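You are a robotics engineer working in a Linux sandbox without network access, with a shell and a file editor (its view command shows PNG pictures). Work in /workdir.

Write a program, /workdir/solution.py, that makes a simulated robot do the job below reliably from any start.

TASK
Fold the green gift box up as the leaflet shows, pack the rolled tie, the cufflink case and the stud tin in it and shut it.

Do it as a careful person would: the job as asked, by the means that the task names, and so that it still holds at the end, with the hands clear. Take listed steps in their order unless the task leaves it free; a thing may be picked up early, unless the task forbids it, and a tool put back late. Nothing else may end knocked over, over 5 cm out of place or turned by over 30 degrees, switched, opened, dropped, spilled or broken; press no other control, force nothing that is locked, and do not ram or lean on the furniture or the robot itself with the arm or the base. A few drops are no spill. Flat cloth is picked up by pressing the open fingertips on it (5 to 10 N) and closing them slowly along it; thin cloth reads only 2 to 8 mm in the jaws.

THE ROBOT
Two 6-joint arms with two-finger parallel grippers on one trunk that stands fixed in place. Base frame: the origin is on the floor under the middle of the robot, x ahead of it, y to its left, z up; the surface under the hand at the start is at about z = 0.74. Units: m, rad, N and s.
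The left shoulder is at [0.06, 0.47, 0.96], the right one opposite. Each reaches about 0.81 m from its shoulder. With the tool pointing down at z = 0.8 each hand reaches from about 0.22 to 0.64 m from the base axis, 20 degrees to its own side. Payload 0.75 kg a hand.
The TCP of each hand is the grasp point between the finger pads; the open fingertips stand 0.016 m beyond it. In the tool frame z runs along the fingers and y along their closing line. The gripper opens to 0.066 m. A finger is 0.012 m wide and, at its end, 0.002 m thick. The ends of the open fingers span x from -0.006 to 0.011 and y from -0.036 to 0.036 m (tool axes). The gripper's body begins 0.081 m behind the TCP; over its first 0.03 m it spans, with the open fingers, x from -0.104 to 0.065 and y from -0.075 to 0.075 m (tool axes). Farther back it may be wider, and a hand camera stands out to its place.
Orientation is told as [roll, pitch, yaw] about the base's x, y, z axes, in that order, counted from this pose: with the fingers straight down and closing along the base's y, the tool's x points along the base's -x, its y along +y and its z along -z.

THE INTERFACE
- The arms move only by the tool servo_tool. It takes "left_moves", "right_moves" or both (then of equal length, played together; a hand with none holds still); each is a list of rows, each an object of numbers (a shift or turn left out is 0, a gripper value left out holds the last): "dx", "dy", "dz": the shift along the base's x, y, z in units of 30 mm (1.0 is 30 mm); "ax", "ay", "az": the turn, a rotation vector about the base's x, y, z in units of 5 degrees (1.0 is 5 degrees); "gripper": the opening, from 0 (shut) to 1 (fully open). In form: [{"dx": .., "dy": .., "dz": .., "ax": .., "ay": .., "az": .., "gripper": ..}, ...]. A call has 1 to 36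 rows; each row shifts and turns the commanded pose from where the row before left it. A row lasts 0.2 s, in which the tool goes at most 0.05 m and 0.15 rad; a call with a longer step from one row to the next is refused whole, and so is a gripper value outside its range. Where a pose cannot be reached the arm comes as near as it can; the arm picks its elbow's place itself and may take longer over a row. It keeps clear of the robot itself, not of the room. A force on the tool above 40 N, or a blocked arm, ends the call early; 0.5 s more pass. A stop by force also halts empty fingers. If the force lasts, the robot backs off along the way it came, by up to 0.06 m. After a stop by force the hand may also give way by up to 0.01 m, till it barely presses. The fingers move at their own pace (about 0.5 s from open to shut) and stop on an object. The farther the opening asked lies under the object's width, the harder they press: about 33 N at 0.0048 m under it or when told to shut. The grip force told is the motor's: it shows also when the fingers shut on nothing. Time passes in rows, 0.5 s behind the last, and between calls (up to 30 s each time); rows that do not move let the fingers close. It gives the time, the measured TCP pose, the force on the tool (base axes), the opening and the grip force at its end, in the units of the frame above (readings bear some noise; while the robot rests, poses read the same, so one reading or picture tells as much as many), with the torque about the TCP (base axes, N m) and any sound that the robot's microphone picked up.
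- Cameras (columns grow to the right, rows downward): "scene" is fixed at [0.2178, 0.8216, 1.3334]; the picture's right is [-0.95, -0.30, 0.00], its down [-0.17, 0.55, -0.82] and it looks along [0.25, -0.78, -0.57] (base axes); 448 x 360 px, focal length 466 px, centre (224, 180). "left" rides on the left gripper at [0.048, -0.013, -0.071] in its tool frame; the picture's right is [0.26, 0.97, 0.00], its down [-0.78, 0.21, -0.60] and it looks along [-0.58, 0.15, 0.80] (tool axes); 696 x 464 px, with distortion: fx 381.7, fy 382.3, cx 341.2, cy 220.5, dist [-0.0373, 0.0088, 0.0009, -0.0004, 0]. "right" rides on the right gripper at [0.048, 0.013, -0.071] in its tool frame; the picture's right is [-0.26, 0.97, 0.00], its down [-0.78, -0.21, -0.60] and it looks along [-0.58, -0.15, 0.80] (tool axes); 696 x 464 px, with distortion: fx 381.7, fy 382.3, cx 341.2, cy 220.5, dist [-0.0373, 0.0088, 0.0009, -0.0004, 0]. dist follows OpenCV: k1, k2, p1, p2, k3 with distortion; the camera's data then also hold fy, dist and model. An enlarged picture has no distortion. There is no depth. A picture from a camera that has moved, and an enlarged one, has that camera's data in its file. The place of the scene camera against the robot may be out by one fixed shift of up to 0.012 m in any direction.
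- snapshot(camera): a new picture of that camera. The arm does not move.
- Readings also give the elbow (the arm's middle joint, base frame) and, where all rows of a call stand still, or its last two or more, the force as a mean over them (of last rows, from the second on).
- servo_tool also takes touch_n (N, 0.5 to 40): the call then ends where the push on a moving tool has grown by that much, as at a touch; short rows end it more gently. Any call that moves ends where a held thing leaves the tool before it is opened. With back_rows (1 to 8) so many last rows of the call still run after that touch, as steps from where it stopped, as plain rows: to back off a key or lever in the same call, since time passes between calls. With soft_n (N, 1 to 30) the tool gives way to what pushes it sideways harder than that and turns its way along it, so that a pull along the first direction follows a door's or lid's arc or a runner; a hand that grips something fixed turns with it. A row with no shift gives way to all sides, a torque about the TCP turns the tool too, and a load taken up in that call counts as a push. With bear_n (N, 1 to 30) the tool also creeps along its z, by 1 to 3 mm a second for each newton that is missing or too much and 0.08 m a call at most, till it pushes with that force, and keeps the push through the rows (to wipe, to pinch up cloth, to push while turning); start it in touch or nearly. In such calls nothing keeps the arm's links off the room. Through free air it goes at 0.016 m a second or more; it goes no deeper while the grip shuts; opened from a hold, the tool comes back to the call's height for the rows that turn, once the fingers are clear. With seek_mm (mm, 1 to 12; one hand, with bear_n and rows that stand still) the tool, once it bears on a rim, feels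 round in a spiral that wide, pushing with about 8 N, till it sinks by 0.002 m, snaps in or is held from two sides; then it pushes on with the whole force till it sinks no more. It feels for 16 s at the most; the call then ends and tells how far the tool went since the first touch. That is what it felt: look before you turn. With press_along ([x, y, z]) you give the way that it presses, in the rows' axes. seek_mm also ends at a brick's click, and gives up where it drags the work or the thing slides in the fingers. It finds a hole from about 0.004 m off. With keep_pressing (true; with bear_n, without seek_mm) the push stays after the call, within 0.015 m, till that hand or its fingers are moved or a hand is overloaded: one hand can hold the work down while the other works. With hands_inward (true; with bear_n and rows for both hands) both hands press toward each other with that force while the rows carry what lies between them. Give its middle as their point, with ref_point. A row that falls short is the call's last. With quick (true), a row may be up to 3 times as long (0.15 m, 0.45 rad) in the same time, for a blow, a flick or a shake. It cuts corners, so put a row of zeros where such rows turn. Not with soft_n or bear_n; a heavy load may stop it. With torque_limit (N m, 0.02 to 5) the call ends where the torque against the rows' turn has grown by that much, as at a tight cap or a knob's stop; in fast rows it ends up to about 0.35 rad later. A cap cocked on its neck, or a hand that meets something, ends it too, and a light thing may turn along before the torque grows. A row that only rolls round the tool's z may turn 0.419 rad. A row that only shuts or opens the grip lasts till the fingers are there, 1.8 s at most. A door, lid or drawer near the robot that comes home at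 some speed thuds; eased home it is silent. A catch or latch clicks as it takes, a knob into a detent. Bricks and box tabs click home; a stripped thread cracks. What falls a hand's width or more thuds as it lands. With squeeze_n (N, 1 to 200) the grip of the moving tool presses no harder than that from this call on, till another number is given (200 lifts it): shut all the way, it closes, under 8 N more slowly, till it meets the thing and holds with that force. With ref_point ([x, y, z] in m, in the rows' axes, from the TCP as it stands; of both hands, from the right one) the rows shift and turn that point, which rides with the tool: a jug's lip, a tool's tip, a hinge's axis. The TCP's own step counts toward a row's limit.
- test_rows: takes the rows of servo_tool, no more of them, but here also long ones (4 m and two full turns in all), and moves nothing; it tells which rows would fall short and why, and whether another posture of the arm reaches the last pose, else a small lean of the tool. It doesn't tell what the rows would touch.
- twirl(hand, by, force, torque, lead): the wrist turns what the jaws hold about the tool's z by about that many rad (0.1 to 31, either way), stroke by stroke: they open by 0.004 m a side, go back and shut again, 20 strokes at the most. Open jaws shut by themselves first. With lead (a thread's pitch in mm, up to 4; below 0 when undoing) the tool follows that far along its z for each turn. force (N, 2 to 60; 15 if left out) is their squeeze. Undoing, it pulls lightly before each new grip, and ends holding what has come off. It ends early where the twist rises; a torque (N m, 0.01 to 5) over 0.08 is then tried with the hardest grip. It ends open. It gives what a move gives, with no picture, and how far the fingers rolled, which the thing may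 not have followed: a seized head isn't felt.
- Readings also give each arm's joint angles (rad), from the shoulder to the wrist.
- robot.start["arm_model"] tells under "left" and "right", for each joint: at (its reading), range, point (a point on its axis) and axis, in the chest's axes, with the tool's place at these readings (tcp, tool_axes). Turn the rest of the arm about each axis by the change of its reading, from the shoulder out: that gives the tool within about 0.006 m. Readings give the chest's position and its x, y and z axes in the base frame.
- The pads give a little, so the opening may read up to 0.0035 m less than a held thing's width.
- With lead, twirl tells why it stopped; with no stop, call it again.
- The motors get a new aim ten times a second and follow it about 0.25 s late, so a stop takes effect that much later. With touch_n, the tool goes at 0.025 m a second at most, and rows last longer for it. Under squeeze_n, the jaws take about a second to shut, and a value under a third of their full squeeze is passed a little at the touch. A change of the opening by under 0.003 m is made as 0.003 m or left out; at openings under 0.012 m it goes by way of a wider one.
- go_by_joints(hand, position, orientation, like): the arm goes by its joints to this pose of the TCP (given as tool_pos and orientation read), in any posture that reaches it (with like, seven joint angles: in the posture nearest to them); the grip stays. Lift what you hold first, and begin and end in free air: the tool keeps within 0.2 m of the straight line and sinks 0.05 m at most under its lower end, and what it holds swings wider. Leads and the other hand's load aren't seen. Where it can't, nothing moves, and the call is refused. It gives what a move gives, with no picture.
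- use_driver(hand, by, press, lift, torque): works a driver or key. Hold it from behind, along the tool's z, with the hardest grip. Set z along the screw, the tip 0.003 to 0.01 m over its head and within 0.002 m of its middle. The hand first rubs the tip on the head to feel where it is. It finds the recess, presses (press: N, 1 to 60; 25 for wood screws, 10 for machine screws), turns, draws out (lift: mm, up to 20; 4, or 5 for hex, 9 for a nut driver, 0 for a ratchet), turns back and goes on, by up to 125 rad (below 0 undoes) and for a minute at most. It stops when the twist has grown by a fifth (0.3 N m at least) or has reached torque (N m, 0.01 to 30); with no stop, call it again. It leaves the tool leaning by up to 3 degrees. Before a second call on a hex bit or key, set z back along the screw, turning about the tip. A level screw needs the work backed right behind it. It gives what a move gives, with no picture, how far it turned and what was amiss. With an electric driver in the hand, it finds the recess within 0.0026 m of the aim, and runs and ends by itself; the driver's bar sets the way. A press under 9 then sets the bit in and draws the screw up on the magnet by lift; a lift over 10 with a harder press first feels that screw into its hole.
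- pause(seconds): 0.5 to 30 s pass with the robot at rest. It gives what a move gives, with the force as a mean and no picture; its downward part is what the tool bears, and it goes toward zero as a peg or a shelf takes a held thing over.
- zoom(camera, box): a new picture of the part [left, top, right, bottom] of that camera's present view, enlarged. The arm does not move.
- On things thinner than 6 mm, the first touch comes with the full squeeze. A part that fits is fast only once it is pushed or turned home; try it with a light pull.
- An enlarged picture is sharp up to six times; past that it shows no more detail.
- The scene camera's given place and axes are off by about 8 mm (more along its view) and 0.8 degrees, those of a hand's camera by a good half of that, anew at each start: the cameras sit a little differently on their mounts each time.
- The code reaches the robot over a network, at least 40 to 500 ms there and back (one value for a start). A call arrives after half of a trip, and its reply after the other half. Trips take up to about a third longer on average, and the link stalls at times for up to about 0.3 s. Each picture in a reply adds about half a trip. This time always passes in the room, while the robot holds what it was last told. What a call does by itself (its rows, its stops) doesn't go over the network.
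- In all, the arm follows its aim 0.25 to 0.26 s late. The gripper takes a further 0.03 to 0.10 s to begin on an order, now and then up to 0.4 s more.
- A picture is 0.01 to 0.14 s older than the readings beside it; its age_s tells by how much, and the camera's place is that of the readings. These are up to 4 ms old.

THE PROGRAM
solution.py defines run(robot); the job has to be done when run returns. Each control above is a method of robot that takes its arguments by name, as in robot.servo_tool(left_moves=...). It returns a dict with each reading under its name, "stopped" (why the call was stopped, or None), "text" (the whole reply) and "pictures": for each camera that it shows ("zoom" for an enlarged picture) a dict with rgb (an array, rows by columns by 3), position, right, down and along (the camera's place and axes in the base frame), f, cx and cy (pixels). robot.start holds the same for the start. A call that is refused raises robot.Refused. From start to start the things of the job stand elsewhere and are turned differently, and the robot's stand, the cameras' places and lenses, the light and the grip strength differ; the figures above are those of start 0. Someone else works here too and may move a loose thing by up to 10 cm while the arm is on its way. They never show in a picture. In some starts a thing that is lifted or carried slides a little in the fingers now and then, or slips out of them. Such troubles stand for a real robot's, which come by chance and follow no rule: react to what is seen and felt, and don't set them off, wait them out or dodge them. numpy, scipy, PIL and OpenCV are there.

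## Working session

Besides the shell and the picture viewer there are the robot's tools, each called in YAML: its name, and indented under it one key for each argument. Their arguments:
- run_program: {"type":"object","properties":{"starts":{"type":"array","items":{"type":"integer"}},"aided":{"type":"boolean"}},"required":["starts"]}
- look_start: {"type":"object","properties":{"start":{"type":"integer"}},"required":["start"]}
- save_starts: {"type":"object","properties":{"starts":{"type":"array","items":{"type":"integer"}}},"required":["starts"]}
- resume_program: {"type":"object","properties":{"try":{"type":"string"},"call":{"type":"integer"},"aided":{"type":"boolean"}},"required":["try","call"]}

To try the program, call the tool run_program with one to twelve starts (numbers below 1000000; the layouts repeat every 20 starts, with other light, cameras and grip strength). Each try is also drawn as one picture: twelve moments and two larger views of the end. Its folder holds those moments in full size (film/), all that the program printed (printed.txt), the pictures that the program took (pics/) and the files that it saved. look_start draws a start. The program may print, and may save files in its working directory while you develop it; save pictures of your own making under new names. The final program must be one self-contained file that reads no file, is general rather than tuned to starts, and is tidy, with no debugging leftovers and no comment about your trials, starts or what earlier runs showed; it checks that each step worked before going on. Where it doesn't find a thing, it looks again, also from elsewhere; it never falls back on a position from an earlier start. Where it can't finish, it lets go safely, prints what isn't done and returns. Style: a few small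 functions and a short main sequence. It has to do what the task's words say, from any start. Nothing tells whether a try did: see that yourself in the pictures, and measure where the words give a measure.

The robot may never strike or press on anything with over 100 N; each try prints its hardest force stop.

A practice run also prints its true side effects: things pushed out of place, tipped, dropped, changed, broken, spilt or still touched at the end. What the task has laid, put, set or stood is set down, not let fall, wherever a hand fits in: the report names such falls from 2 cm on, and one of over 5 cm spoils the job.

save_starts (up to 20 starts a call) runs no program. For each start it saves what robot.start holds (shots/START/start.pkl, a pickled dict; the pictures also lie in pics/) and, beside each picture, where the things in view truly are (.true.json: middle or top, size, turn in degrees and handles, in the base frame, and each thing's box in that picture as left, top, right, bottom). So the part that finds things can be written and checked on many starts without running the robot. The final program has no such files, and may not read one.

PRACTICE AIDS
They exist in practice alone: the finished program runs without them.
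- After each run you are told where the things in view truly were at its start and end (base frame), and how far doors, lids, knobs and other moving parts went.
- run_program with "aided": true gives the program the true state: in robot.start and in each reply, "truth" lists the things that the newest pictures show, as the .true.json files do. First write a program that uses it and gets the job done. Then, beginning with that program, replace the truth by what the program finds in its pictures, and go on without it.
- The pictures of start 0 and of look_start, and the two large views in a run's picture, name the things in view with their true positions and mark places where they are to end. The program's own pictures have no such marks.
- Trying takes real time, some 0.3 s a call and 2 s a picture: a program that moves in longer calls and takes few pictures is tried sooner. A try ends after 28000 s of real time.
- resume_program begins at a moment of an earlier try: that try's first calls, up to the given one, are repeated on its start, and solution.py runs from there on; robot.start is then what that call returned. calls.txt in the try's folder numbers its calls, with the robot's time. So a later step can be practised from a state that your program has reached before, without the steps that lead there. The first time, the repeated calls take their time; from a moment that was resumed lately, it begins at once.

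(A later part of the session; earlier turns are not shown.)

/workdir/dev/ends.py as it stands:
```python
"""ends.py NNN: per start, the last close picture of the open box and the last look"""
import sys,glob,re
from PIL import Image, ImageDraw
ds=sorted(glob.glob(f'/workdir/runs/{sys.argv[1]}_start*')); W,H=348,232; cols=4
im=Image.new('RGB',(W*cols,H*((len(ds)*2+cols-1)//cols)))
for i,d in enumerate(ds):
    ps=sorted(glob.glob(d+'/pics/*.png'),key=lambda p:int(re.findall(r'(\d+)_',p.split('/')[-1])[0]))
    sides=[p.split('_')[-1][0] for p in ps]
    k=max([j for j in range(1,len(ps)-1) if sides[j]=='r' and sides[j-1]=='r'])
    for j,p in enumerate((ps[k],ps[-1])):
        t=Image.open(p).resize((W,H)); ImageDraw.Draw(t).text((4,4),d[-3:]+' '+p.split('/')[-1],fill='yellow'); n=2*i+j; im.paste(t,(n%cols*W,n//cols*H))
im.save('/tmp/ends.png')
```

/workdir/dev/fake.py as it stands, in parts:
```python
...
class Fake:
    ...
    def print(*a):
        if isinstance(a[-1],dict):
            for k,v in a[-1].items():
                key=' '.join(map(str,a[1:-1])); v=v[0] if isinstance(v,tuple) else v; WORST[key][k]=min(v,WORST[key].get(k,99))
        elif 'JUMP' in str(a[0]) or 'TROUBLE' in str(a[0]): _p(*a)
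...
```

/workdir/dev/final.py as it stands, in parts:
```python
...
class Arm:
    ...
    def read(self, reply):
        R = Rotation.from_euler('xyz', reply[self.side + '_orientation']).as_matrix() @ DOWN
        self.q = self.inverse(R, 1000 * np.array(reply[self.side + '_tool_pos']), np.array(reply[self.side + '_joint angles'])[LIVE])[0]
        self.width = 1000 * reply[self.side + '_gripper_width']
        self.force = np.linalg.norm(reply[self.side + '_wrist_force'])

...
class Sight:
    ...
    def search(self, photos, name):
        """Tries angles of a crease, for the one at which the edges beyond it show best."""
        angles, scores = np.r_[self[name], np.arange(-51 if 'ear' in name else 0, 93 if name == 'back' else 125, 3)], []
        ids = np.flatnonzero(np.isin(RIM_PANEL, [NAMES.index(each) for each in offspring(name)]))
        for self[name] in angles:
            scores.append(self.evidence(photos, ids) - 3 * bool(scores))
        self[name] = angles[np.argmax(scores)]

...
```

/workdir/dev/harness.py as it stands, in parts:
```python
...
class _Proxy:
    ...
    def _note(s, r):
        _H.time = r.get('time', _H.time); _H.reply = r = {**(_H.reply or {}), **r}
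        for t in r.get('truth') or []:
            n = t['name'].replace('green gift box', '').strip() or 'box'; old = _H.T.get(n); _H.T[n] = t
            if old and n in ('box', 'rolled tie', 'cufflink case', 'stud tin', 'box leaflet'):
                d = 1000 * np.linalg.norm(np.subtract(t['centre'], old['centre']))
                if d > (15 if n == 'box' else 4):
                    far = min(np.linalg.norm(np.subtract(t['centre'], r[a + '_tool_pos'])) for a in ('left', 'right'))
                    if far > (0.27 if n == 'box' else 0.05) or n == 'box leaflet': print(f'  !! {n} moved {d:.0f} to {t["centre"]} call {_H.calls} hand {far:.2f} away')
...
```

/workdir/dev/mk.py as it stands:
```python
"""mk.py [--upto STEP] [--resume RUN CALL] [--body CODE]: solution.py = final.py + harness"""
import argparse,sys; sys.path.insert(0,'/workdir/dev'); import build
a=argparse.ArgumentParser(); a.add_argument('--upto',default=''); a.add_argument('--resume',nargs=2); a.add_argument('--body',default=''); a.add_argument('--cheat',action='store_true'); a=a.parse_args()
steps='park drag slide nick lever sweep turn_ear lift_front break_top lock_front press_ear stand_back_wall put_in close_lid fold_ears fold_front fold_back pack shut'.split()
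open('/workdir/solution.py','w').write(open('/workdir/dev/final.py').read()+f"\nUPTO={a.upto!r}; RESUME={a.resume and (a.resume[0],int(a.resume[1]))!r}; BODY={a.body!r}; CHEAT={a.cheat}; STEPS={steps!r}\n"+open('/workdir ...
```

View /tmp/a.png

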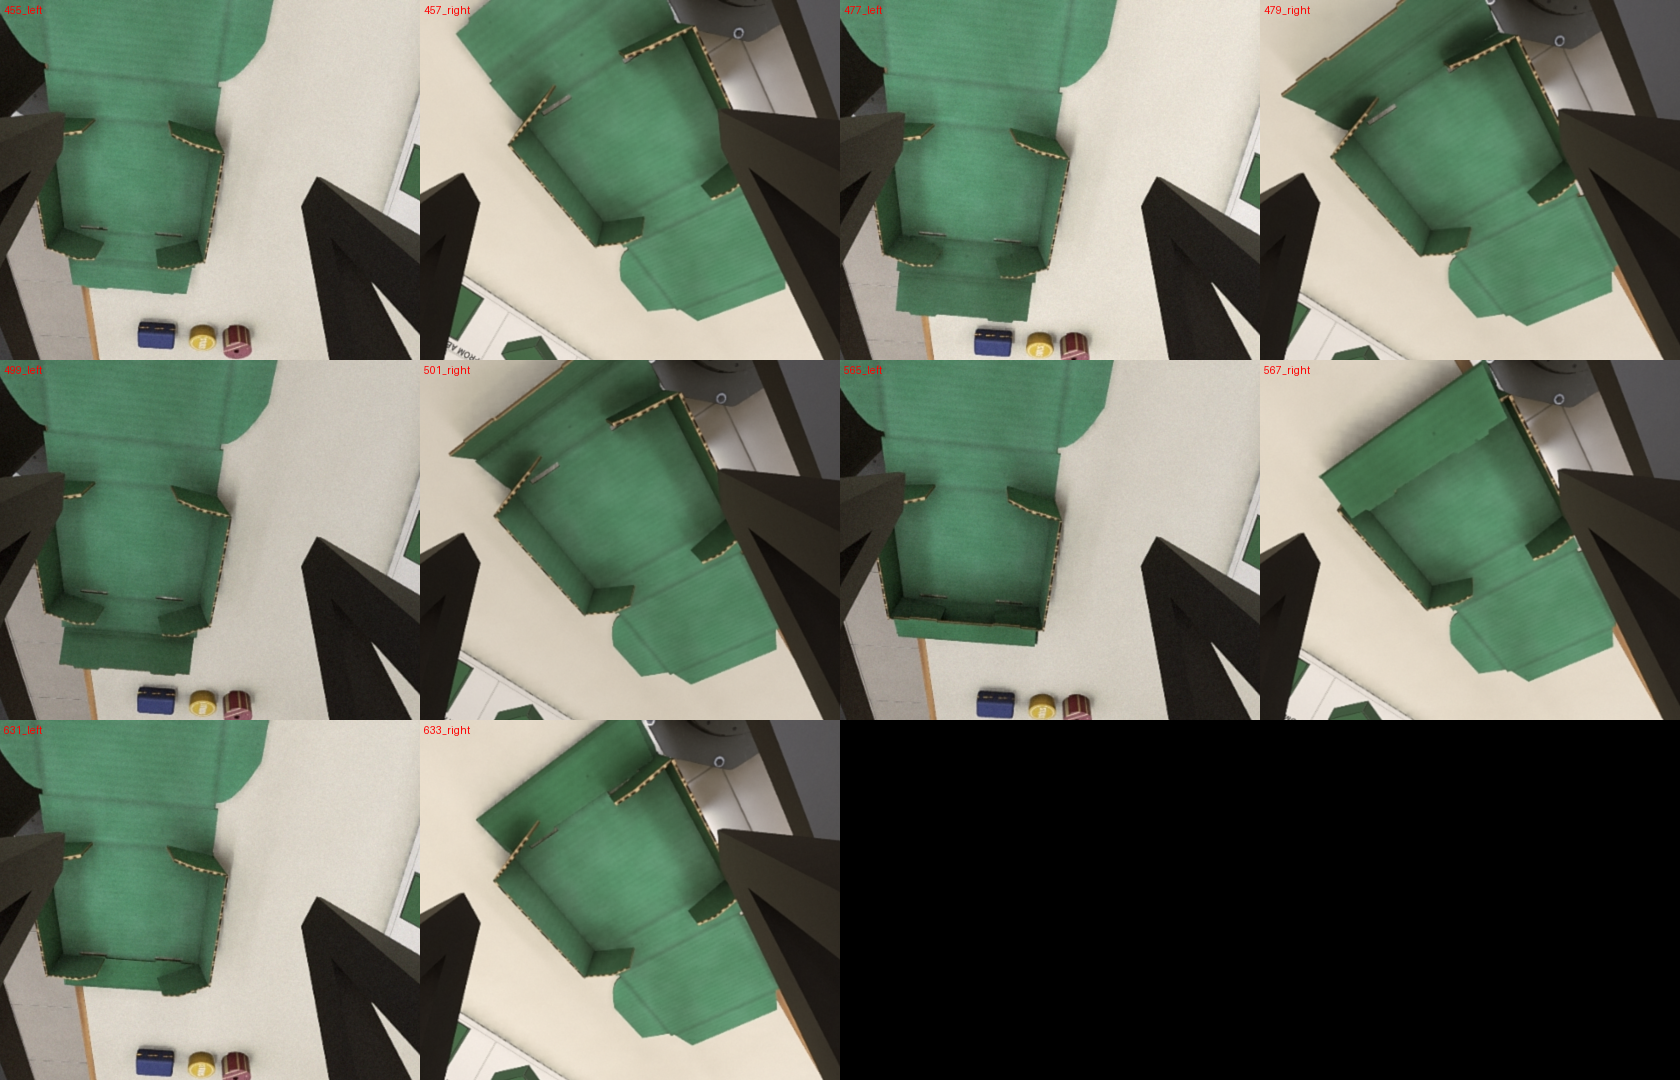

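```bash
cd /workdir; cp solution.py dev/final_085.py; sed -i "s/if d > (15 if n == 'box' else 4):/if d > (15 if n == 'box' else 0.9 if n == 'box leaflet' else 4):/" dev/harness.py; python3 dev/mk.py
```

```text
(no output)
```

run_program:
  starts: [104,103,111]
  aided: true

```text
start 104: the program ran to its end; ended at 2144 s after 998 calls; force stops 0; side effects: none; picture: runs/086_start104/film.png
truly, at the start (base frame, m): green gift box middle [0.435, 0.035, 0.741], turned 5.0 degrees; rolled tie middle [0.623, -0.142, 0.757], turned -28.0 degrees; green gift box inside top [0.435, 0.036, 0.743], turned 5.0 degrees; cufflink case middle [0.601, -0.234, 0.753], turned 42.0 degrees; stud tin middle [0.435, -0.218, 0.751], turned -61.0 degrees; green gift box left side middle [0.32, 0.024, 0.741], turned to 0.0 degrees (shut 90.0, open 0.0); green gift box left back ear middle [0.31, 0.128, 0.741], turned to 0.0 degrees (shut 90.0, open 0.0); green gift box back wall middle [0.425, 0.14, 0.741], turned to -0.0 degrees (shut 90.0, open 0.0); green gift box left front ear middle [0.33, -0.083, 0.741], turned to -0.0 degrees (shut 90.0, open 0.0); green gift box front wall middle [0.445, -0.071, 0.741], turned to -0.0 degrees (shut 90.0, open 0.0); green gift box wall top middle [0.448, -0.098, 0.741], turned to -0.0 degrees (shut 90.0, open 0.0); green gift box left lid wing middle [0.31, 0.233, 0.741], turned to 0.0 degrees (shut 90.0, open 0.0); green gift box lid middle [0.415, 0.24, 0.741], turned to 0.0 degrees (shut 90.0, open 0.0); green gift box right side middle [0.55, 0.046, 0.741], turned to 0.0 degrees (shut 90.0, open 0.0); green gift box inner wall middle [0.45, -0.125, 0.741], turned to 0.0 degrees (shut 90.0, open 0.0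); green gift box right back ear middle [0.54, 0.15, 0.741], turned to 0.0 degrees (shut 90.0, open 0.0)
truly, at the end (base frame, m): green gift box middle [0.344, -0.03, 0.741], turned -1.0 degrees; green gift box inside top [0.344, -0.029, 0.743], turned -1.0 degrees; green gift box wall top middle [0.342, -0.109, 0.79], turned to 87.0 degrees (shut 90.0, open 0.0); green gift box front wall middle [0.342, -0.112, 0.766], turned to 89.4 degrees (shut 90.0, open 0.0); green gift box inner wall middle [0.342, -0.105, 0.766], turned to 92.1 degrees (shut 90.0, open 0.0); green gift box lid flap middle [0.342, -0.1, 0.766], turned to 85.6 degrees (shut 90.0, open 0.0); green gift box lid middle [0.344, -0.023, 0.787], turned to 94.0 degrees (shut 90.0, open 0.0); green gift box left lid wing middle [0.257, -0.024, 0.769], turned to 91.2 degrees (shut 90.0, open 0.0); green gift box left side middle [0.252, -0.028, 0.766], turned to 90.2 degrees (shut 90.0, open 0.0); green gift box right lid wing middle [0.429, -0.028, 0.769], turned to 94.2 degrees (shut 90.0, open 0.0); green gift box left back ear middle [0.281, 0.05, 0.765], turned to 89.4 degrees (shut 90.0, open 0.0); green gift box right side middle [0.435, -0.033, 0.766], turned to 90.1 degrees (shut 90.0, open 0.0); green gift box back wall middle [0.346, 0.052, 0.766], turned to 87.5 degrees (shut 90.0, open 0.0)
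truly, parts that move: green gift box left side turns from 90 (shut) to 0 (open) degrees: 0 at the start, 0 to 151 on the way, 90.2 at the end; green gift box left back ear turns from 90 (shut) to 0 (open) degrees: 0 at the start, -40.9 to 172 on the way, 89.4 at the end; green gift box back wall turns from 90 (shut) to 0 (open) degrees: -0 at the start, -2.8 to 90.7 on the way, 87.5 at the end; green gift box left front ear turns from 90 (shut) to 0 (open) degrees: -0 at the start, -41 to 157.1 on the way, 89.6 at the end; green gift box front wall turns from 90 (shut) to 0 (open) degrees: -0 at the start, -1.2 to 90.5 on the way, 89.4 at the end; green gift box wall top turns from 90 (shut) to 0 (open) degrees: -0 at the start, -0.2 to 97.4 on the way, 87 at the end; green gift box left lid wing turns from 90 (shut) to 0 (open) degrees: 0 at the start, 0 to 172 on the way, 91.2 at the end; green gift box lid turns from 90 (shut) to 0 (open) degrees: 0 at the start, -1.4 to 94 on the way, 94 at the end

start 103: the program ran to its end; ended at 2001 s after 965 calls; force stops 0; side effects: none; picture: runs/086_start103/film.png
truly, at the start (base frame, m): green gift box middle [0.305, 0.193, 0.741], turned 1.0 degrees; rolled tie middle [0.569, -0.054, 0.757], turned -89.0 degrees; green gift box inside top [0.305, 0.195, 0.743], turned 1.0 degrees; cufflink case middle [0.326, -0.167, 0.753], turned 67.0 degrees; stud tin middle [0.325, -0.07, 0.751], turned 80.0 degrees; green gift box right side middle [0.421, 0.194, 0.741], turned to 0.0 degrees (shut 90.0, open 0.0); green gift box right front ear middle [0.422, 0.087, 0.741], turned to -0.0 degrees (shut 90.0, open 0.0); green gift box right back ear middle [0.419, 0.3, 0.741], turned to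 0.0 degrees (shut 90.0, open 0.0); green gift box front wall middle [0.306, 0.087, 0.741], turned to -0.0 degrees (shut 90.0, open 0.0); box leaflet middle [0.602, 0.266, 0.873], turned -87.0 degrees; green gift box back wall middle [0.304, 0.299, 0.741], turned to -0.0 degrees (shut 90.0, open 0.0); green gift box wall top middle [0.307, 0.06, 0.741], turned to -0.0 degrees (shut 90.0, open 0.0); green gift box inner wall middle [0.307, 0.033, 0.741], turned to 0.0 degrees (shut 90.0, open 0.0); green gift box left side middle [0.189, 0.192, 0.741], turned to 0.0 degrees (shut 90.0, open 0.0); green gift box left front ear middle [0.191, 0.084, 0.741], turned to -0.0 degrees (shut 90.0, open 0.0); green gift box left back ear middle [0.188, 0.297, 0.741], turned to 0.0 degrees (shut 90.0, open 0.0)
truly, at the end (base frame, m): green gift box middle [0.345, -0.024, 0.741], turned -1.0 degrees; green gift box inside top [0.346, -0.022, 0.743], turned -1.0 degrees; green gift box wall top middle [0.344, -0.103, 0.79], turned to 85.8 degrees (shut 90.0, open 0.0); green gift box front wall middle [0.344, -0.106, 0.766], turned to 89.4 degrees (shut 90.0, open 0.0); green gift box inner wall middle [0.344, -0.099, 0.766], turned to 93.3 degrees (shut 90.0, open 0.0); green gift box lid middle [0.346, -0.017, 0.786], turned to 94.6 degrees (shut 90.0, open 0.0); green gift box lid flap middle [0.344, -0.094, 0.763], turned to 85.1 degrees (shut 90.0, open 0.0); green gift box left lid wing middle [0.259, -0.018, 0.768], turned to 91.3 degrees (shut 90.0, open 0.0); green gift box left side middle [0.254, -0.023, 0.766], turned to 90.7 degrees (shut 90.0, open 0.0); green gift box right lid wing middle [0.431, -0.021, 0.768], turned to 94.5 degrees (shut 90.0, open 0.0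); green gift box right side middle [0.437, -0.026, 0.766], turned to 89.6 degrees (shut 90.0, open 0.0); box leaflet middle [0.602, 0.266, 0.873], turned -87.0 degrees; green gift box back wall middle [0.347, 0.058, 0.766], turned to 87.8 degrees (shut 90.0, open 0.0)
truly, parts that move: green gift box right side turns from 90 (shut) to 0 (open) degrees: 0 at the start, 0 to 148.5 on the way, 89.6 at the end; green gift box right front ear turns from 90 (shut) to 0 (open) degrees: -0 at the start, -32.2 to 151.9 on the way, 89.6 at the end; green gift box right back ear turns from 90 (shut) to 0 (open) degrees: 0 at the start, -32.2 to 172 on the way, 89.8 at the end; green gift box front wall turns from 90 (shut) to 0 (open) degrees: -0 at the start, -1.4 to 91.7 on the way, 89.4 at the end; green gift box back wall turns from 90 (shut) to 0 (open) degrees: -0 at the start, -2.3 to 90.6 on the way, 87.8 at the end; green gift box wall top turns from 90 (shut) to 0 (open) degrees: -0 at the start, -0.4 to 97.2 on the way, 85.8 at the end; green gift box inner wall turns from 90 (shut) to 0 (open) degrees: 0 at the start, -0.4 to 110.1 on the way, 93.3 at the end; green gift box left side turns from 90 (shut) to 0 (open) degrees: 0 at the start, 0 to 149.2 on the way, 90.7 at the end

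start 111: the program ran to its end; ended at 2430 s after 999 calls; force stops 0; side effects: none; picture: runs/086_start111/film.png
truly, at the start (base frame, m): green gift box middle [0.262, 0.065, 0.741], turned -1.0 degrees; rolled tie middle [0.438, -0.127, 0.757], turned 5.0 degrees; green gift box inside top [0.262, 0.067, 0.743], turned -1.0 degrees; cufflink case middle [0.336, -0.206, 0.753], turned -22.0 degrees; stud tin middle [0.425, -0.255, 0.751], turned 128.0 degrees; green gift box right side middle [0.377, 0.063, 0.741], turned to 0.0 degrees (shut 90.0, open 0.0); green gift box right back ear middle [0.379, 0.168, 0.741], turned to 0.0 degrees (shut 90.0, open 0.0); green gift box back wall middle [0.264, 0.171, 0.741], turned to -0.0 degrees (shut 90.0, open 0.0); green gift box right front ear middle [0.375, -0.044, 0.741], turned to -0.0 degrees (shut 90.0, open 0.0); green gift box front wall middle [0.26, -0.041, 0.741], turned to -0.0 degrees (shut 90.0, open 0.0); green gift box wall top middle [0.259, -0.068, 0.741], turned to -0.0 degrees (shut 90.0, open 0.0); green gift box right lid wing middle [0.371, 0.273, 0.741], turned to 0.0 degrees (shut 90.0, open 0.0); green gift box inner wall middle [0.259, -0.095, 0.741], turned to 0.0 degrees (shut 90.0, open 0.0); box leaflet middle [0.626, 0.1, 0.873], turned -102.0 degrees; green gift box lid middle [0.265, 0.271, 0.741], turned to 0.0 degrees (shut 90.0, open 0.0); green gift box left lid wing middle [0.16, 0.276, 0.741], turned to 0.0 degrees (shut 90.0, open 0.0)
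truly, at the end (base frame, m): green gift box middle [0.349, -0.022, 0.741], turned 1.0 degrees; green gift box inside top [0.349, -0.02, 0.743], turned 1.0 degrees; green gift box wall top middle [0.349, -0.101, 0.79], turned to 85.7 degrees (shut 90.0, open 0.0); green gift box front wall middle [0.349, -0.104, 0.766], turned to 89.4 degrees (shut 90.0, open 0.0); green gift box inner wall middle [0.349, -0.097, 0.766], turned to 93.5 degrees (shut 90.0, open 0.0); green gift box lid middle [0.349, -0.015, 0.786], turned to 94.9 degrees (shut 90.0, open 0.0); green gift box lid flap middle [0.349, -0.092, 0.763], turned to 84.8 degrees (shut 90.0, open 0.0); green gift box left lid wing middle [0.263, -0.018, 0.768], turned to 93.0 degrees (shut 90.0, open 0.0); green gift box left side middle [0.257, -0.023, 0.766], turned to 90.4 degrees (shut 90.0, open 0.0); green gift box right lid wing middle [0.434, -0.017, 0.768], turned to 96.3 degrees (shut 90.0, open 0.0); green gift box left back ear middle [0.284, 0.056, 0.765], turned to 89.7 degrees (shut 90.0, open 0.0); green gift box right side middle [0.44, -0.021, 0.766], turned to 91.0 degrees (shut 90.0, open 0.0); green gift box back wall middle [0.348, 0.061, 0.766], turned to 87.6 degrees (shut 90.0, open 0.0); box leaflet middle [0.628, 0.1, 0.873], turned -102.0 degrees
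truly, parts that move: green gift box right side turns from 90 (shut) to 0 (open) degrees: 0 at the start, 0 to 151 on the way, 91 at the end; green gift box right back ear turns from 90 (shut) to 0 (open) degrees: 0 at the start, -41.5 to 172 on the way, 89.5 at the end; green gift box back wall turns from 90 (shut) to 0 (open) degrees: -0 at the start, -1.5 to 90.7 on the way, 87.6 at the end; green gift box right front ear turns from 90 (shut) to 0 (open) degrees: -0 at the start, -41.5 to 148.9 on the way, 89.6 at the end; green gift box front wall turns from 90 (shut) to 0 (open) degrees: -0 at the start, -1.2 to 90.5 on the way, 89.4 at the end; green gift box wall top turns from 90 (shut) to 0 (open) degrees: -0 at the start, -0.2 to 97 on the way, 85.7 at the end; green gift box right lid wing turns from 90 (shut) to 0 (open) degrees: 0 at the start, 0 to 172 on the way, 96.3 at the end; green gift box inner wall turns from 90 (shut) to 0 (open) degrees: 0 at the start, 0 to 105.4 on the way, 93.5 at the end
```

```bash
cd /workdir; grep -B1 -A0 "leaflet" runs/086_start111/out.txt runs/086_start103/out.txt | cut -c1-200; awk '/^lock_front/{p=1} /^fold_back/{p=0} p' runs/086_start104/fine.txt | cut -c1-215; echo; sed -n '460,520p' runs/085_start104/calls.txt | awk '{printf "%s:%s(%s) ", $1,$2,substr($4,1,2)}'
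```

```text
runs/086_start111/out.txt-sweep side- t=620
runs/086_start111/out.txt:  !! box leaflet moved 1 to [0.627, 0.1, 0.873] call 310 hand 0.31 away
--
runs/086_start111/out.txt-turn_ear front ear- t=768
runs/086_start111/out.txt:  !! box leaflet moved 1 to [0.628, 0.1, 0.873] call 352 hand 0.31 away
lock_front  t=995
   475 r [   0.8 -219.   118.7] [   0.4 -163.4  117.2] w 55.6 F [2.  2.5 3.8] | [337.   0.  -3.] s-=77 s+=78 fe-=82 fe+=81 be-=81 be+=76 F=24 T=36 I=6 w-=1
   476 r [   0.6 -214.3   55.8] [   0.7 -158.7   56.1] w 55.6 F [1.5 3.9 4.5] | [337.   0.  -3.] s-=77 s+=78 fe-=82 fe+=81 be-=81 be+=76 F=24 T=36 I=6 w-=1
   477 l [ -3.6  65.4 114.8] [ -3.6  65.4 114.8] w 0.0 F [1.  0.2 3.7] | [337.   0.  -3.] s-=77 s+=78 fe-=82 fe+=81 be-=81 be+=76 F=24 T=36 I=6 w-=1
   478 l [ 1.9 61.9 16. ] [ 1.9 61.9 16. ] w 0.0 F [-6.   4.7  4.7] | [337.   0.  -3.] s-=77 s+=78 fe-=82 fe+=81 be-=81 be+=76 F=24 T=36 I=6 w-=1
   479 l [ 1.8 62.8  8.4] [ 1.8 62.8  8.4] w 0.0 F [-8.6  7.5 12.5] | [338.  -2.  -3.] s-=77 s+=78 fe-=82 fe+=81 be-=81 be+=76 F=24 T=36 I=6 w-=1
   480 l [ 2. 63.  8.] [ 2. 63.  8.] w 0.0 F [  8.7 -10.5  14.1] | [338.  -2.  -3.] s-=77 s+=78 fe-=82 fe+=81 be-=81 be+=76 F=24 T=36 I=6 w-=1
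   481 l [ 2.  62.6  7.7] [ 2.  62.6  7.7] w 0.0 F [  7.5 -11.4  23.7] | [338.  -1.  -3.] s-=77 s+=78 fe-=82 fe+=80 be-=81 be+=76 F=24 T=36 I=6 w-=1
   482 l [ 1.7 62.8  7.8] [ 1.7 62.8  7.8] w 0.0 F [ 3.6 -6.1 18.9] | [338.  -1.  -3.] s-=77 s+=78 fe-=82 fe+=80 be-=81 be+=76 F=24 T=36 I=6 w-=1
   483 r [   1.8 -162.5   76.2] [   1.2 -107.1   76.3] w 55.4 F [ -7.  -11.3   1.3] | [338.  -1.  -3.] s-=77 s+=78 fe-=82 fe+=80 be-=81 be+=76 F=46 T=51 I=9 w-=1
   484 r [   2.5 -135.5   79.8] [  2.  -80.1  79.8] w 55.4 F [ -6.4 -11.4   2.1] | [337.   0.  -3.] s-=77 s+=77 fe-=82 fe+=82 be-=81 be+=76 F=66 T=51 I=8 w-=1
   485 r [   2.4 -114.6   74.9] [  2.1 -59.2  74.6] w 55.4 F [ -7.4 -12.    1.8] | [337.   0.  -3.] s-=77 s+=76 fe-=88 fe+=89 be-=81 be+=76 F=80 T=55 I=9 w-=1
   486 r [   2.4 -106.9   64.7] [  1.9 -51.3  64.6] w 55.6 F [ -6.4 -10.9   6.4] | [337.   0.  -3.] s-=80 s+=79 fe-=96 fe+=97 be-=81 be+=76 F=82 T=65 I=14 w-=1
   487 r [   2.4 -103.4   49.1] [  1.9 -47.6  48.5] w 55.8 F [-4.4 -8.7  7. ] | [337.   0.  -3.] s-=89 s+=89 fe-=97 fe+=99 be-=81 be+=76 F=82 T=85 I=18 w-=1
   488 r [   2.1 -114.2   70.4] [  1.8 -58.8  69.8] w 55.4 F [ 8.6 10.2 -4. ] | [337.   0.  -3.] s-=83 s+=80 fe-=87 fe+=86 be-=81 be+=76 F=75 T=66 I=10 w-=1
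   489 r [   2.1 -106.6   63.6] [  1.5 -51.   63.4] w 55.6 F [ -6.9 -10.2   6.1] | [337.   0.  -3.] s-=83 s+=82 fe-=90 fe+=93 be-=81 be+=76 F=80 T=70 I=13 w-=1
   490 r [   2.1 -103.1   48.8] [  1.6 -47.4  48. ] w 55.7 F [-6.5 -8.7  6.7] | [337.   0.  -3.] s-=89 s+=89 fe-=91 fe+=94 be-=81 be+=76 F=81 T=88 I=16 w-=1
   491 r [  2.2 -90.7  39. ] [  1.6 -45.9  38.4] w 44.8 F [ -8.3 -12.3   9.5] | [337.   0.  -3.] s-=91 s+=92 fe-=92 fe+=95 be-=81 be+=76 F=84 T=88 I=28 w-=1
   492 r [   1.7 -101.    20.2] [  1.6 -55.6  18.5] w 45.4 F [2.4 6.3 7.8] | [337.   0.  -3.] s-=90 s+=90 fe-=90 fe+=90 be-=81 be+=76 F=88 T=97 I=55 w-=1
   493 r [  1.9 -99.4  14.9] [  1.5 -57.9  13.5] w 41.5 F [2.8 7.8 8.8] | [337.   0.  -3.] s-=90 s+=90 fe-=90 fe+=90 be-=81 be+=76 F=89 T=97 I=61 w-=1
   494 r [  2.3 -94.1  13.3] [  1.9 -58.   12.6] w 36.2 F [ 3.6 11.  11.9] | [337.   0.  -3.] s-=90 s+=90 fe-=90 fe+=90 be-=81 be+=76 F=89 T=97 I=62 w-=1
   495 r [  2.2 -88.8  11. ] [  1.9 -57.8  11.1] w 31.0 F [ 7.3 20.7 13.8] | [337.   0.  -3.] s-=90 s+=90 fe-=90 fe+=90 be-=81 be+=76 F=89 T=97 I=62 w-=1
   496 r [  2.1 -88.3  10.9] [  1.8 -58.5  11. ] w 29.8 F [ 6.2 17.9 15.5] | [337.   0.  -3.] s-=90 s+=90 fe-=90 fe+=90 be-=81 be+=76 F=89 T=96 I=64 w-=1
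   497 r [  1.  -81.5  12.6] [  0.8 -58.7  12.9] w 22.8 F [1.2 4.4 0.1] | [337.   0.  -3.] s-=90 s+=90 fe-=90 fe+=90 be-=81 be+=76 F=89 T=95 I=65 w-=1
   498 r [  1.9 -82.5  15.6] [  1.7 -59.7  13.3] w 22.9 F [-6.3 -5.7  3.9] | [336.   0.  -3.] s-=90 s+=90 fe-=90 fe+=90 be-=81 be+=76 F=89 T=93 I=68 w-=1
   499 r [  1.6 -81.8  13.7] [  1.5 -65.8  13.7] w 16.0 F [-6.5 -2.3  3.6] | [336.   0.  -3.] s-=89 s+=89 fe-=90 fe+=90 be-=81 be+=76 F=89 T=77 I=92 w-=1
   500 r [  1.6 -82.5  15.6] [  1.5 -67.   13.7] w 15.7 F [-6.9 -5.3  5.3] | [336.   0.  -3.] s-=88 s+=88 fe-=90 fe+=91 be-=81 be+=76 F=90 T=72 I=98 w-=1
   501 r [  2.2 -81.4  13.2] [  2.1 -72.8  13.1] w 8.6 F [-8.1 -6.   9.4] | [336.   0.  -3.] s-=89 s+=89 fe-=90 fe+=90 be-=81 be+=76 F=90 T=77 I=104 w-=1
   502 r [  2.2 -81.4  13.1] [  2.1 -72.8  13. ] w 8.6 F [-8.4 -6.4  9.8] | [336.   0.  -3.] s-=89 s+=89 fe-=90 fe+=90 be-=81 be+=76 F=90 T=78 I=103 w-=1
   503 r [  2.2 -81.5  12.9] [  2.1 -72.5  12.8] w 9.0 F [-6.9 -3.7  8.9] | [336.   0.  -3.] s-=89 s+=89 fe-=90 fe+=90 be-=81 be+=76 F=90 T=79 I=101 w-=1
   504 r [  0.6 -81.9  12.4] [  0.7 -72.5  12.3] w 9.4 F [-3.5  0.2  8.1] | [336.   0.  -2.] s-=89 s+=89 fe-=90 fe+=90 be-=81 be+=76 F=90 T=80 I=100 w-=1 heard: click, click
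  .. call 504 right  heard: click, click
   505 r [  1.5 -81.5   2.4] [  1.6 -72.1   2.4] w 9.4 F [ 3.7 11.6 27.3] | [336.   0.  -2.] s-=89 s+=89 fe-=90 fe+=90 be-=81 be+=76 F=90 T=81 I=99 w-=1
   506 r [  0.9 -81.8   3.5] [  1.  -72.6   3.4] w 9.2 F [ 0.1  6.4 -0.6] | [336.   0.  -2.] s-=89 s+=89 fe-=90 fe+=90 be-=81 be+=76 F=90 T=81 I=100 w-=1
   507 r [  5.2 -96.2   3.8] [  5.6 -66.    3.3] w 30.2 F [ 1.4  1.3 -4.3] | [336.   0.  -2.] s-=89 s+=89 fe-=90 fe+=90 be-=81 be+=76 F=90 T=81 I=98 w-=1
   508 r [ 17.2 -85.1 110.6] [ 17.1 -54.9 109.4] w 30.2 F [-0.4 -1.8 -6. ] | [330. -17.  -3.] s-=89 s+=89 fe-=90 fe+=90 be-=81 be+=76 F=90 T=81 I=98 B=1 w-=1 tilt 1
   509 r [  7.3 -51.7 122.8] [  7.3 -51.7 122.8] w 0.0 F [ 7.9  8.9 -3.3] | [330. -16.  -3.] s-=89 s+=89 fe-=90 fe+=90 be-=81 be+=76 F=90 T=81 I=98 B=1 w-=1 tilt 1
   510 r [  8.6 -54.2  60.2] [  8.6 -54.2  60.2] w 0.0 F [2.4 1.2 4.5] | [330. -16.  -3.] s-=89 s+=89 fe-=90 fe+=90 be-=81 be+=76 F=90 T=81 I=98 B=1 w-=1 tilt 1
   511 r [  6.9 -53.7  46.1] [  6.9 -53.7  46.1] w 0.0 F [-6.6 -6.3  4.1] | [330. -16.  -3.] s-=89 s+=89 fe-=90 fe+=90 be-=81 be+=76 F=90 T=81 I=98 B=1 w-=1 tilt 1
   512 r [  5.5 -56.   42.1] [  5.5 -56.   42.1] w 0.0 F [-1.5 -0.1 17.5] | [330. -16.  -3.] s-=89 s+=89 fe-=90 fe+=90 be-=81 be+=76 F=90 T=82 I=97 w-=1
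   513 r [  5.4 -55.9  41.5] [  5.4 -55.9  41.5] w 0.0 F [ 1.7  7.2 21.5] | [330. -16.  -3.] s-=89 s+=89 fe-=90 fe+=90 be-=81 be+=76 F=89 T=87 I=92 w-=1
   514 r [  5.4 -55.7  41.4] [  5.4 -55.7  41.4] w 0.0 F [ 2.1  5.  15.7] | [330. -16.  -3.] s-=89 s+=89 fe-=90 fe+=90 be-=81 be+=76 F=89 T=88 I=91 w-=1
   515 l [ 1.4 73.5  9. ] [ 1.4 73.5  9. ] w 0.0 F [-2.4  2.4 -3.2] | [330. -16.  -3.] s-=89 s+=89 fe-=90 fe+=90 be-=81 be+=76 F=89 T=90 I=90 w-=1
   516 l [  2.6  73.9 115.9] [  2.6  73.9 115.9] w 0.0 F [-0.4  0.7 -5.8] | [330. -16.  -3.] s-=89 s+=89 fe-=90 fe+=90 be-=81 be+=76 F=89 T=90 I=89 w-=1
   517 r [  4.8 -53.7  42.5] [  4.8 -53.7  42.5] w 0.0 F [-2.4 -1.6 -4.9] | [330. -17.  -3.] s-=89 s+=89 fe-=90 fe+=90 be-=81 be+=76 F=89 T=90 I=89 w-=1
   518 r [  4.6 -54.5 117.2] [  4.6 -54.5 117.2] w 0.0 F [-1.2 -1.6 -6.5] | [330. -17.  -3.] s-=89 s+=89 fe-=90 fe+=90 be-=81 be+=76 F=89 T=90 I=89 w-=1
   519 l [ 20.3 232.3 305.6] [ 85.7 223.7 305. ] w 65.9 F [ 0.7 -1.  -5.4] | [330. -17.  -3.] s-=89 s+=89 fe-=90 fe+=90 be-=81 be+=76 F=89 T=90 I=89 w-=1
   520 r [ -10.4 -113.3  304.1] [-73.7 -94.8 306.1] w 65.9 F [ 0.1 -0.1 -5.5] | [330. -17.  -3.] s-=89 s+=89 fe-=90 fe+=90 be-=81 be+=76 F=89 T=90 I=89 w-=1
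   521 l [ 21.2 233.3 307.8] [ 86.6 224.8 307.5] w 65.9 F [ 2.4 -1.7 -3.1] | [330. -17.  -3.] s-=89 s+=89 fe-=90 fe+=90 be-=81 be+=76 F=89 T=90 I=89 w-=1
   523 r [ -10.9 -113.4  306. ] [-74.2 -95.1 307.7] w 65.9 F [ 0.1  0.5 -5.8] | [330. -17.  -3.] s-=89 s+=89 fe-=90 fe+=90 be-=81 be+=76 F=89 T=90 I=89 w-=1
    look 0.90 [524] err [ 1.8  2.5 -0.1] | [330. -17.  -3.] s-=89 s+=89 fe-=90 fe+=90 be-=81 be+=76 F=89 T=90 I=89 w-=1 | fe-~-27 fe+~74 T~75 I~113

460:977.0(se) 461:979.0(se) 462:980.3(se) 463:981.7(se) 464:983.1(se) 465:984.4(se) 466:985.4(se) 467:986.5(se) 468:988.0(se) 469:994.2(se) 470:996.2(se) 471:997.3(se) 472:999.8(se) 473:1001.2(se) 474:1002.7(se) 475:1004.1(se) 476:1006.1(se) 477:1008.2(se) 478:1009.9(se) 479:1012.4(se) 480:1016.0(se) 481:1017.6(se) 482:1019.8(se) 483:1021.4(se) 484:1022.9(se) 485:1023.7(se) 486:1025.3(se) 487:1027.2(se) 488:1028.2(se) 489:1029.8(se) 490:1032.0(se) 491:1033.7(se) 492:1035.1(se) 493:1036.0(se) 494:1037.6(se) 495:1039.4(se) 496:1040.9(se) 497:1042.5(se) 498:1044.4(se) 499:1046.2(se) 500:1047.6(se) 501:1048.5(se) 502:1050.1(se) 503:1052.5(se) 504:1054.2(se) 505:1056.0(se) 506:1059.6(se) 507:1063.3(se) 508:1064.1(se) 509:1064.2(sn) 510:1065.2(se) 511:1065.3(sn) 512:1082.8(se) 513:1084.2(se) 514:1087.9(se) 515:1090.1(se) 516:1091.9(se) 517:1093.5(se) 518:1095.0(se) 519:1095.8(se) 520:1098.9(se) 
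```

```bash
cd /workdir; grep "look" runs/086_start104/out.txt | sed -n '18,26p' | cut -c1-150; python3 - <<'E'
import glob,re,numpy as np
for d in sorted(glob.glob('runs/08[146]_start*')):
    L=open(d+'/fine.txt').read().split('\n'); 
    try: i=next(k for k,l in enumerate(L) if l.startswith('lock_front'))
    except StopIteration: continue
    j=next(k for k in range(i,len(L)) if 'look' in L[k]); prev=None; out=[]; rows=[l for l in L[i:j] if re.match(r'\s+\d+ [lr] ',l)]
    for n,l in enumerate(rows):
        p=np.array(re.search(r'\| \[([^\]]*)\]',l).group(1).split(),float)
        if prev is not None and np.abs(p-prev)[:2].max()>3: out.append(f'{n}:{(p-prev).astype(int)}')
        prev=p
    ws=[float(re.search(r' w ([\d.]+)',l).group(1)) for l in rows if ' r ' in l[:9]]
    k=max(n for n,w in enumerate(ws) if 29<w<31.5)
    z=[float(re.findall(r'\[([^\]]*)\]',l)[1].split()[2]) for l in rows if ' r ' in l[:9]]
    print(d[5:],len(rows),'w',ws[16:k],'z',z[k],*out,'tilt' if any('tilt' in l for l in rows) else '')
E
sed -n '520,578p' runs/085_start104/calls.txt | awk 'NR>1{printf "%s:%.1f ", $1,$2-p} {p=$2}'
```

```text
    look 0.88 [453] err [1.4 1.6 0.2] | [338.  -1.  -3.] s-=77 s+=78 fe-=82 fe+=81 be-=81 be+=76 F=42 T=9 I=1 w-=1 | w-~4
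    look 0.89 [474] err [1.8 1.6 0.3] | [337.   0.  -3.] s-=77 s+=78 fe-=82 fe+=81 be-=81 be+=76 F=24 T=36 I=6 w-=1 | T~42 I~1
    look 0.90 [524] err [ 1.8  2.5 -0.1] | [330. -17.  -3.] s-=89 s+=89 fe-=90 fe+=90 be-=81 be+=76 F=89 T=90 I=89 w-=1 | fe-~-27 fe+~74 T~75 I~113
    look 0.90 [547] err [1.9 2.6 0. ] | [330. -16.  -3.] s-=89 s+=91 fe-=90 fe+=90 be-=81 be+=96 F=89 T=90 I=89 B=1 L=-1 w-=1 | T~80 I~99
    look 0.91 [559] err [ 2.3  1.9 -0.2] | [376. -80.  -3.] s-=89 s+=91 fe-=90 fe+=90 be-=81 be+=95 F=89 T=90 I=90 B=1 L=-1 w-=1 | T~80 I~99
    look 0.91 [582] err [ 1.7  2.1 -0.1] | [377. -79.  -3.] s-=91 s+=91 fe-=90 fe+=90 be-=95 be+=95 F=89 T=90 I=90 B=1 L=-1 w-=1 | T~80 I~99
    look 0.91 [607] err [2.  2.6 0.6] | [376. -79.  -4.] s-=90 s+=91 fe-=90 fe+=90 be-=94 be+=95 F=89 T=90 I=90 B=1 L=-1 w-=1 | T~80 I~99
    look 0.91 [628] err [1.5 2.6 0.2] | [374. -82.  -3.] s-=90 s+=91 fe-=90 fe+=90 be-=94 be+=95 F=89 T=90 I=90 B=1 L=-1 w-=1 fl=10 | T~80 I~99
    look 0.92 [649] err [2.2 1.9 0.1] | [372. -85.  -3.] s-=90 s+=90 fe-=90 fe+=90 be-=94 be+=95 F=89 T=90 I=90 B=1 w-=10 fl=10 | T~80 I~99
081_start45 46 w [21.1, 20.5, 10.1, 8.8, 8.8, 9.1, 9.4, 9.1, 30.2] z 106.8 tilt
081_start46 46 w [21.2, 19.4, 8.6, 8.6, 9.0, 9.4, 10.1, 9.4, 30.2] z 107.5 tilt
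081_start48 48 w [23.0, 23.2, 16.9, 16.4, 8.5, 8.7, 9.0, 9.2, 10.4, 10.1, 30.1] z 102.8 33:[ -5 -10  -1] tilt
081_start49 48 w [23.0, 22.7, 15.7, 9.6, 8.6, 8.6, 9.0, 9.0, 9.3, 9.3, 30.1] z 105.7 tilt
081_start50 48 w [23.1, 23.5, 18.0, 17.3, 8.5, 8.8, 8.8, 9.2, 9.5, 9.2, 30.3] z 108.0 tilt
081_start52 48 w [23.9, 24.4, 18.1, 18.2, 8.5, 8.6, 8.9, 9.2, 9.4, 9.1, 30.1] z 111.4 tilt
081_start53 48 w [23.0, 21.7, 13.5, 9.5, 8.5, 8.6, 8.9, 9.1, 10.9, 10.6, 29.6] z 108.3 tilt
081_start54 48 w [23.8, 24.0, 18.6, 14.1, 8.5, 8.7, 8.9, 9.2, 9.3, 9.2, 30.1] z 105.2 tilt
081_start55 47 w [22.2, 21.7, 15.4, 15.4, 8.4, 8.7, 8.9, 9.3, 9.3, 9.3] z 4.1 tilt
081_start56 48 w [23.6, 23.9, 18.8, 16.1, 8.6, 8.7, 8.9, 9.1, 9.3, 9.1, 30.0] z 108.3 tilt
081_start57 48 w [23.5, 23.0, 15.6, 9.4, 8.5, 8.7, 9.0, 9.2, 10.6, 10.3, 30.4] z 106.2 tilt
081_start58 48 w [22.9, 23.5, 17.7, 15.1, 8.4, 8.7, 9.0, 9.3, 9.3, 9.3, 30.4] z 105.6 tilt
084_start59 46 w [18.2, 12.9, 8.7, 8.7, 8.7, 9.1, 9.5, 9.1, 30.0] z 111.8 tilt
084_start60 48 w [23.8, 23.8, 17.5, 14.8, 8.6, 8.6, 9.0, 9.4, 10.1, 10.1, 30.0] z 111.3 tilt
084_start61 48 w [22.4, 22.4, 17.6, 17.4, 8.4, 8.7, 9.0, 9.2, 9.5, 9.5, 30.5] z 115.1 tilt
084_start62 48 w [23.9, 24.2, 15.5, 15.5, 8.7, 8.7, 9.0, 9.3, 9.9, 9.6, 30.4] z 115.7 tilt
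084_start63 46 w [20.2, 16.2, 8.7, 8.7, 8.8, 9.2, 10.5, 9.7, 29.6] z 110.6 tilt
084_start64 46 w [23.3, 18.7, 8.6, 8.6, 9.0, 9.2, 10.5, 10.1, 29.6] z 112.2 tilt
084_start67 48 w [24.2, 24.2, 18.7, 18.0, 8.4, 8.6, 8.9, 9.1, 9.4, 9.1, 30.0] z 112.4 tilt
084_start71 48 w [25.5, 24.3, 15.6, 9.1, 8.7, 8.7, 9.1, 9.9, 9.5, 9.5, 30.4] z 111.9 tilt
086_start103 48 w [23.9, 23.9, 15.6, 10.6, 8.5, 8.5, 8.5, 8.5, 9.4, 9.7, 29.4] z 111.2 tilt
086_start104 48 w [22.8, 22.9, 16.0, 15.7, 8.6, 8.6, 9.0, 9.4, 9.4, 9.2, 30.2] z 109.4 33:[ -6 -17  -1] tilt
086_start111 48 w [23.5, 23.9, 19.8, 20.0, 8.5, 8.7, 9.0, 9.2, 9.4, 9.2, 30.1] z 112.9 tilt
521:2.2 522:1.9 523:1.2 524:1.4 525:2.1 526:1.2 527:1.4 528:1.5 529:1.7 530:1.0 531:1.1 532:1.0 533:6.2 534:2.2 535:1.0 536:2.8 537:1.4 538:1.4 539:1.5 540:2.0 541:2.0 542:1.7 543:2.4 544:3.6 545:1.8 546:1.8 547:1.7 548:1.4 549:0.8 550:1.7 551:2.4 552:1.3 553:1.6 554:1.8 555:1.7 556:1.4 557:0.8 558:1.7 559:1.8 560:1.7 561:1.4 562:1.9 563:2.0 564:1.4 565:0.9 566:1.6 567:2.4 568:1.7 569:2.0 570:3.7 571:3.4 572:0.8 573:0.2 574:0.9 575:0.1 576:17.7 577:2.2 578:3.7 
```

```bash
cd /workdir; sed -n '482,510p' runs/086_start104/calls.txt | awk 'NR>1{printf "%s:%.1f ", $1,$2-p} {p=$2}'; python3 dev/mk.py --resume 086_start104 474 --body "
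for a in job.arms: a.read(job.robot.start); a.let_be()
job.robot.servo_tool(right_moves=[{}]); job.robot.servo_tool(left_moves=[{}])
job.robot.snapshot(camera='right'); job.robot.snapshot(camera='left'); job.robot.snapshot(camera='scene')
"
```

```text
483:3.5 484:2.2 485:1.8 486:1.3 487:1.4 488:2.1 489:1.2 490:1.4 491:1.5 492:1.2 493:1.0 494:1.1 495:1.2 496:6.2 497:2.0 498:1.1 499:2.4 500:1.1 501:2.6 502:1.5 503:1.4 504:1.4 505:1.8 506:1.9 507:1.6 508:2.5 509:4.0 510:1.7 
```

resume_program:
  try: "085_start104"
  call: 532
  aided: true

```text
start 104: the program ran to its end; ended at 1119 s after 5 calls; force stops 0; side effects: gift box is still touched; gift box inner is still touched; picture: runs/087_start104/film.png
truly, at the start (base frame, m): green gift box middle [0.435, 0.035, 0.741], turned 5.0 degrees; rolled tie middle [0.623, -0.142, 0.757], turned -28.0 degrees; green gift box inside top [0.435, 0.036, 0.743], turned 5.0 degrees; cufflink case middle [0.601, -0.234, 0.753], turned 42.0 degrees; stud tin middle [0.435, -0.218, 0.751], turned -61.0 degrees; green gift box left side middle [0.32, 0.024, 0.741], turned to 0.0 degrees (shut 90.0, open 0.0); green gift box left back ear middle [0.31, 0.128, 0.741], turned to 0.0 degrees (shut 90.0, open 0.0); green gift box back wall middle [0.425, 0.14, 0.741], turned to -0.0 degrees (shut 90.0, open 0.0); green gift box left front ear middle [0.33, -0.083, 0.741], turned to -0.0 degrees (shut 90.0, open 0.0); green gift box front wall middle [0.445, -0.071, 0.741], turned to -0.0 degrees (shut 90.0, open 0.0); green gift box wall top middle [0.448, -0.098, 0.741], turned to -0.0 degrees (shut 90.0, open 0.0); green gift box left lid wing middle [0.31, 0.233, 0.741], turned to 0.0 degrees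 (shut 90.0, open 0.0); green gift box lid middle [0.415, 0.24, 0.741], turned to 0.0 degrees (shut 90.0, open 0.0); green gift box right side middle [0.55, 0.046, 0.741], turned to 0.0 degrees (shut 90.0, open 0.0); green gift box inner wall middle [0.45, -0.125, 0.741], turned to 0.0 degrees (shut 90.0, open 0.0); green gift box right back ear middle [0.54, 0.15, 0.741], turned to 0.0 degrees (shut 90.0, open 0.0)
truly, at the end (base frame, m): green gift box middle [0.345, 0.005, 0.741], turned -1.0 degrees; rolled tie middle [0.515, -0.294, 0.757], turned -57.0 degrees; stud tin middle [0.458, -0.294, 0.751], turned -91.0 degrees; green gift box inner wall middle [0.343, -0.097, 0.746], turned to 55.6 degrees (shut 90.0, open 0.0); green gift box wall top middle [0.343, -0.123, 0.744], turned to 127.3 degrees (shut 90.0, open 0.0); green gift box back wall middle [0.347, 0.111, 0.742], turned to 0.0 degrees (shut 90.0, open 0.0); green gift box right front ear middle [0.411, -0.081, 0.77], turned to 77.2 degrees (shut 90.0, open 0.0); green gift box left front ear middle [0.278, -0.071, 0.769], turned to 91.8 degrees (shut 90.0, open 0.0); green gift box right back ear middle [0.417, 0.089, 0.77], turned to 75.1 degrees (shut 90.0, open 0.0); green gift box left back ear middle [0.278, 0.088, 0.769], turned to 80.9 degrees (shut 90.0, open 0.0); green gift box right side middle [0.441, 0.003, 0.765], turned to 79.3 degrees (shut 90.0, open 0.0); green gift box left side middle [0.25, 0.006, 0.765], turned to 82.4 degrees (shut 90.0, open 0.0); green gift box lid middle [0.348, 0.211, 0.742], turned to -0.0 degrees (shut 90.0, open 0.0); green gift box right lid wing middle [0.454, 0.212, 0.742], turned to 0.1 degrees (shut 90.0, open 0.0); green gift box left lid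 wing middle [0.243, 0.216, 0.742], turned to 1.3 degrees (shut 90.0, open 0.0); green gift box lid flap middle [0.35, 0.307, 0.742], turned to 0.1 degrees (shut 90.0, open 0.0)
truly, parts that move: green gift box left side turns from 90 (shut) to 0 (open) degrees: 0 at the start, 0 to 152.7 on the way, 82.4 at the end; green gift box left back ear turns from 90 (shut) to 0 (open) degrees: 0 at the start, -47.5 to 153.3 on the way, 80.9 at the end; green gift box back wall turns from 90 (shut) to 0 (open) degrees: -0 at the start, -3.2 to 8.8 on the way, 0 at the end; green gift box left front ear turns from 90 (shut) to 0 (open) degrees: -0 at the start, -47.6 to 156.5 on the way, 91.8 at the end; green gift box front wall turns from 90 (shut) to 0 (open) degrees: -0 at the start, -1.3 to 89.9 on the way, -0 at the end; green gift box wall top turns from 90 (shut) to 0 (open) degrees: -0 at the start, -0.2 to 127.3 on the way, 127.3 at the end; green gift box left lid wing turns from 90 (shut) to 0 (open) degrees: 0 at the start, 0 to 1.4 on the way, 1.3 at the end; green gift box lid turns from 90 (shut) to 0 (open) degrees: 0 at the start, -0.3 to 2.6 on the way, -0 at the end
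```

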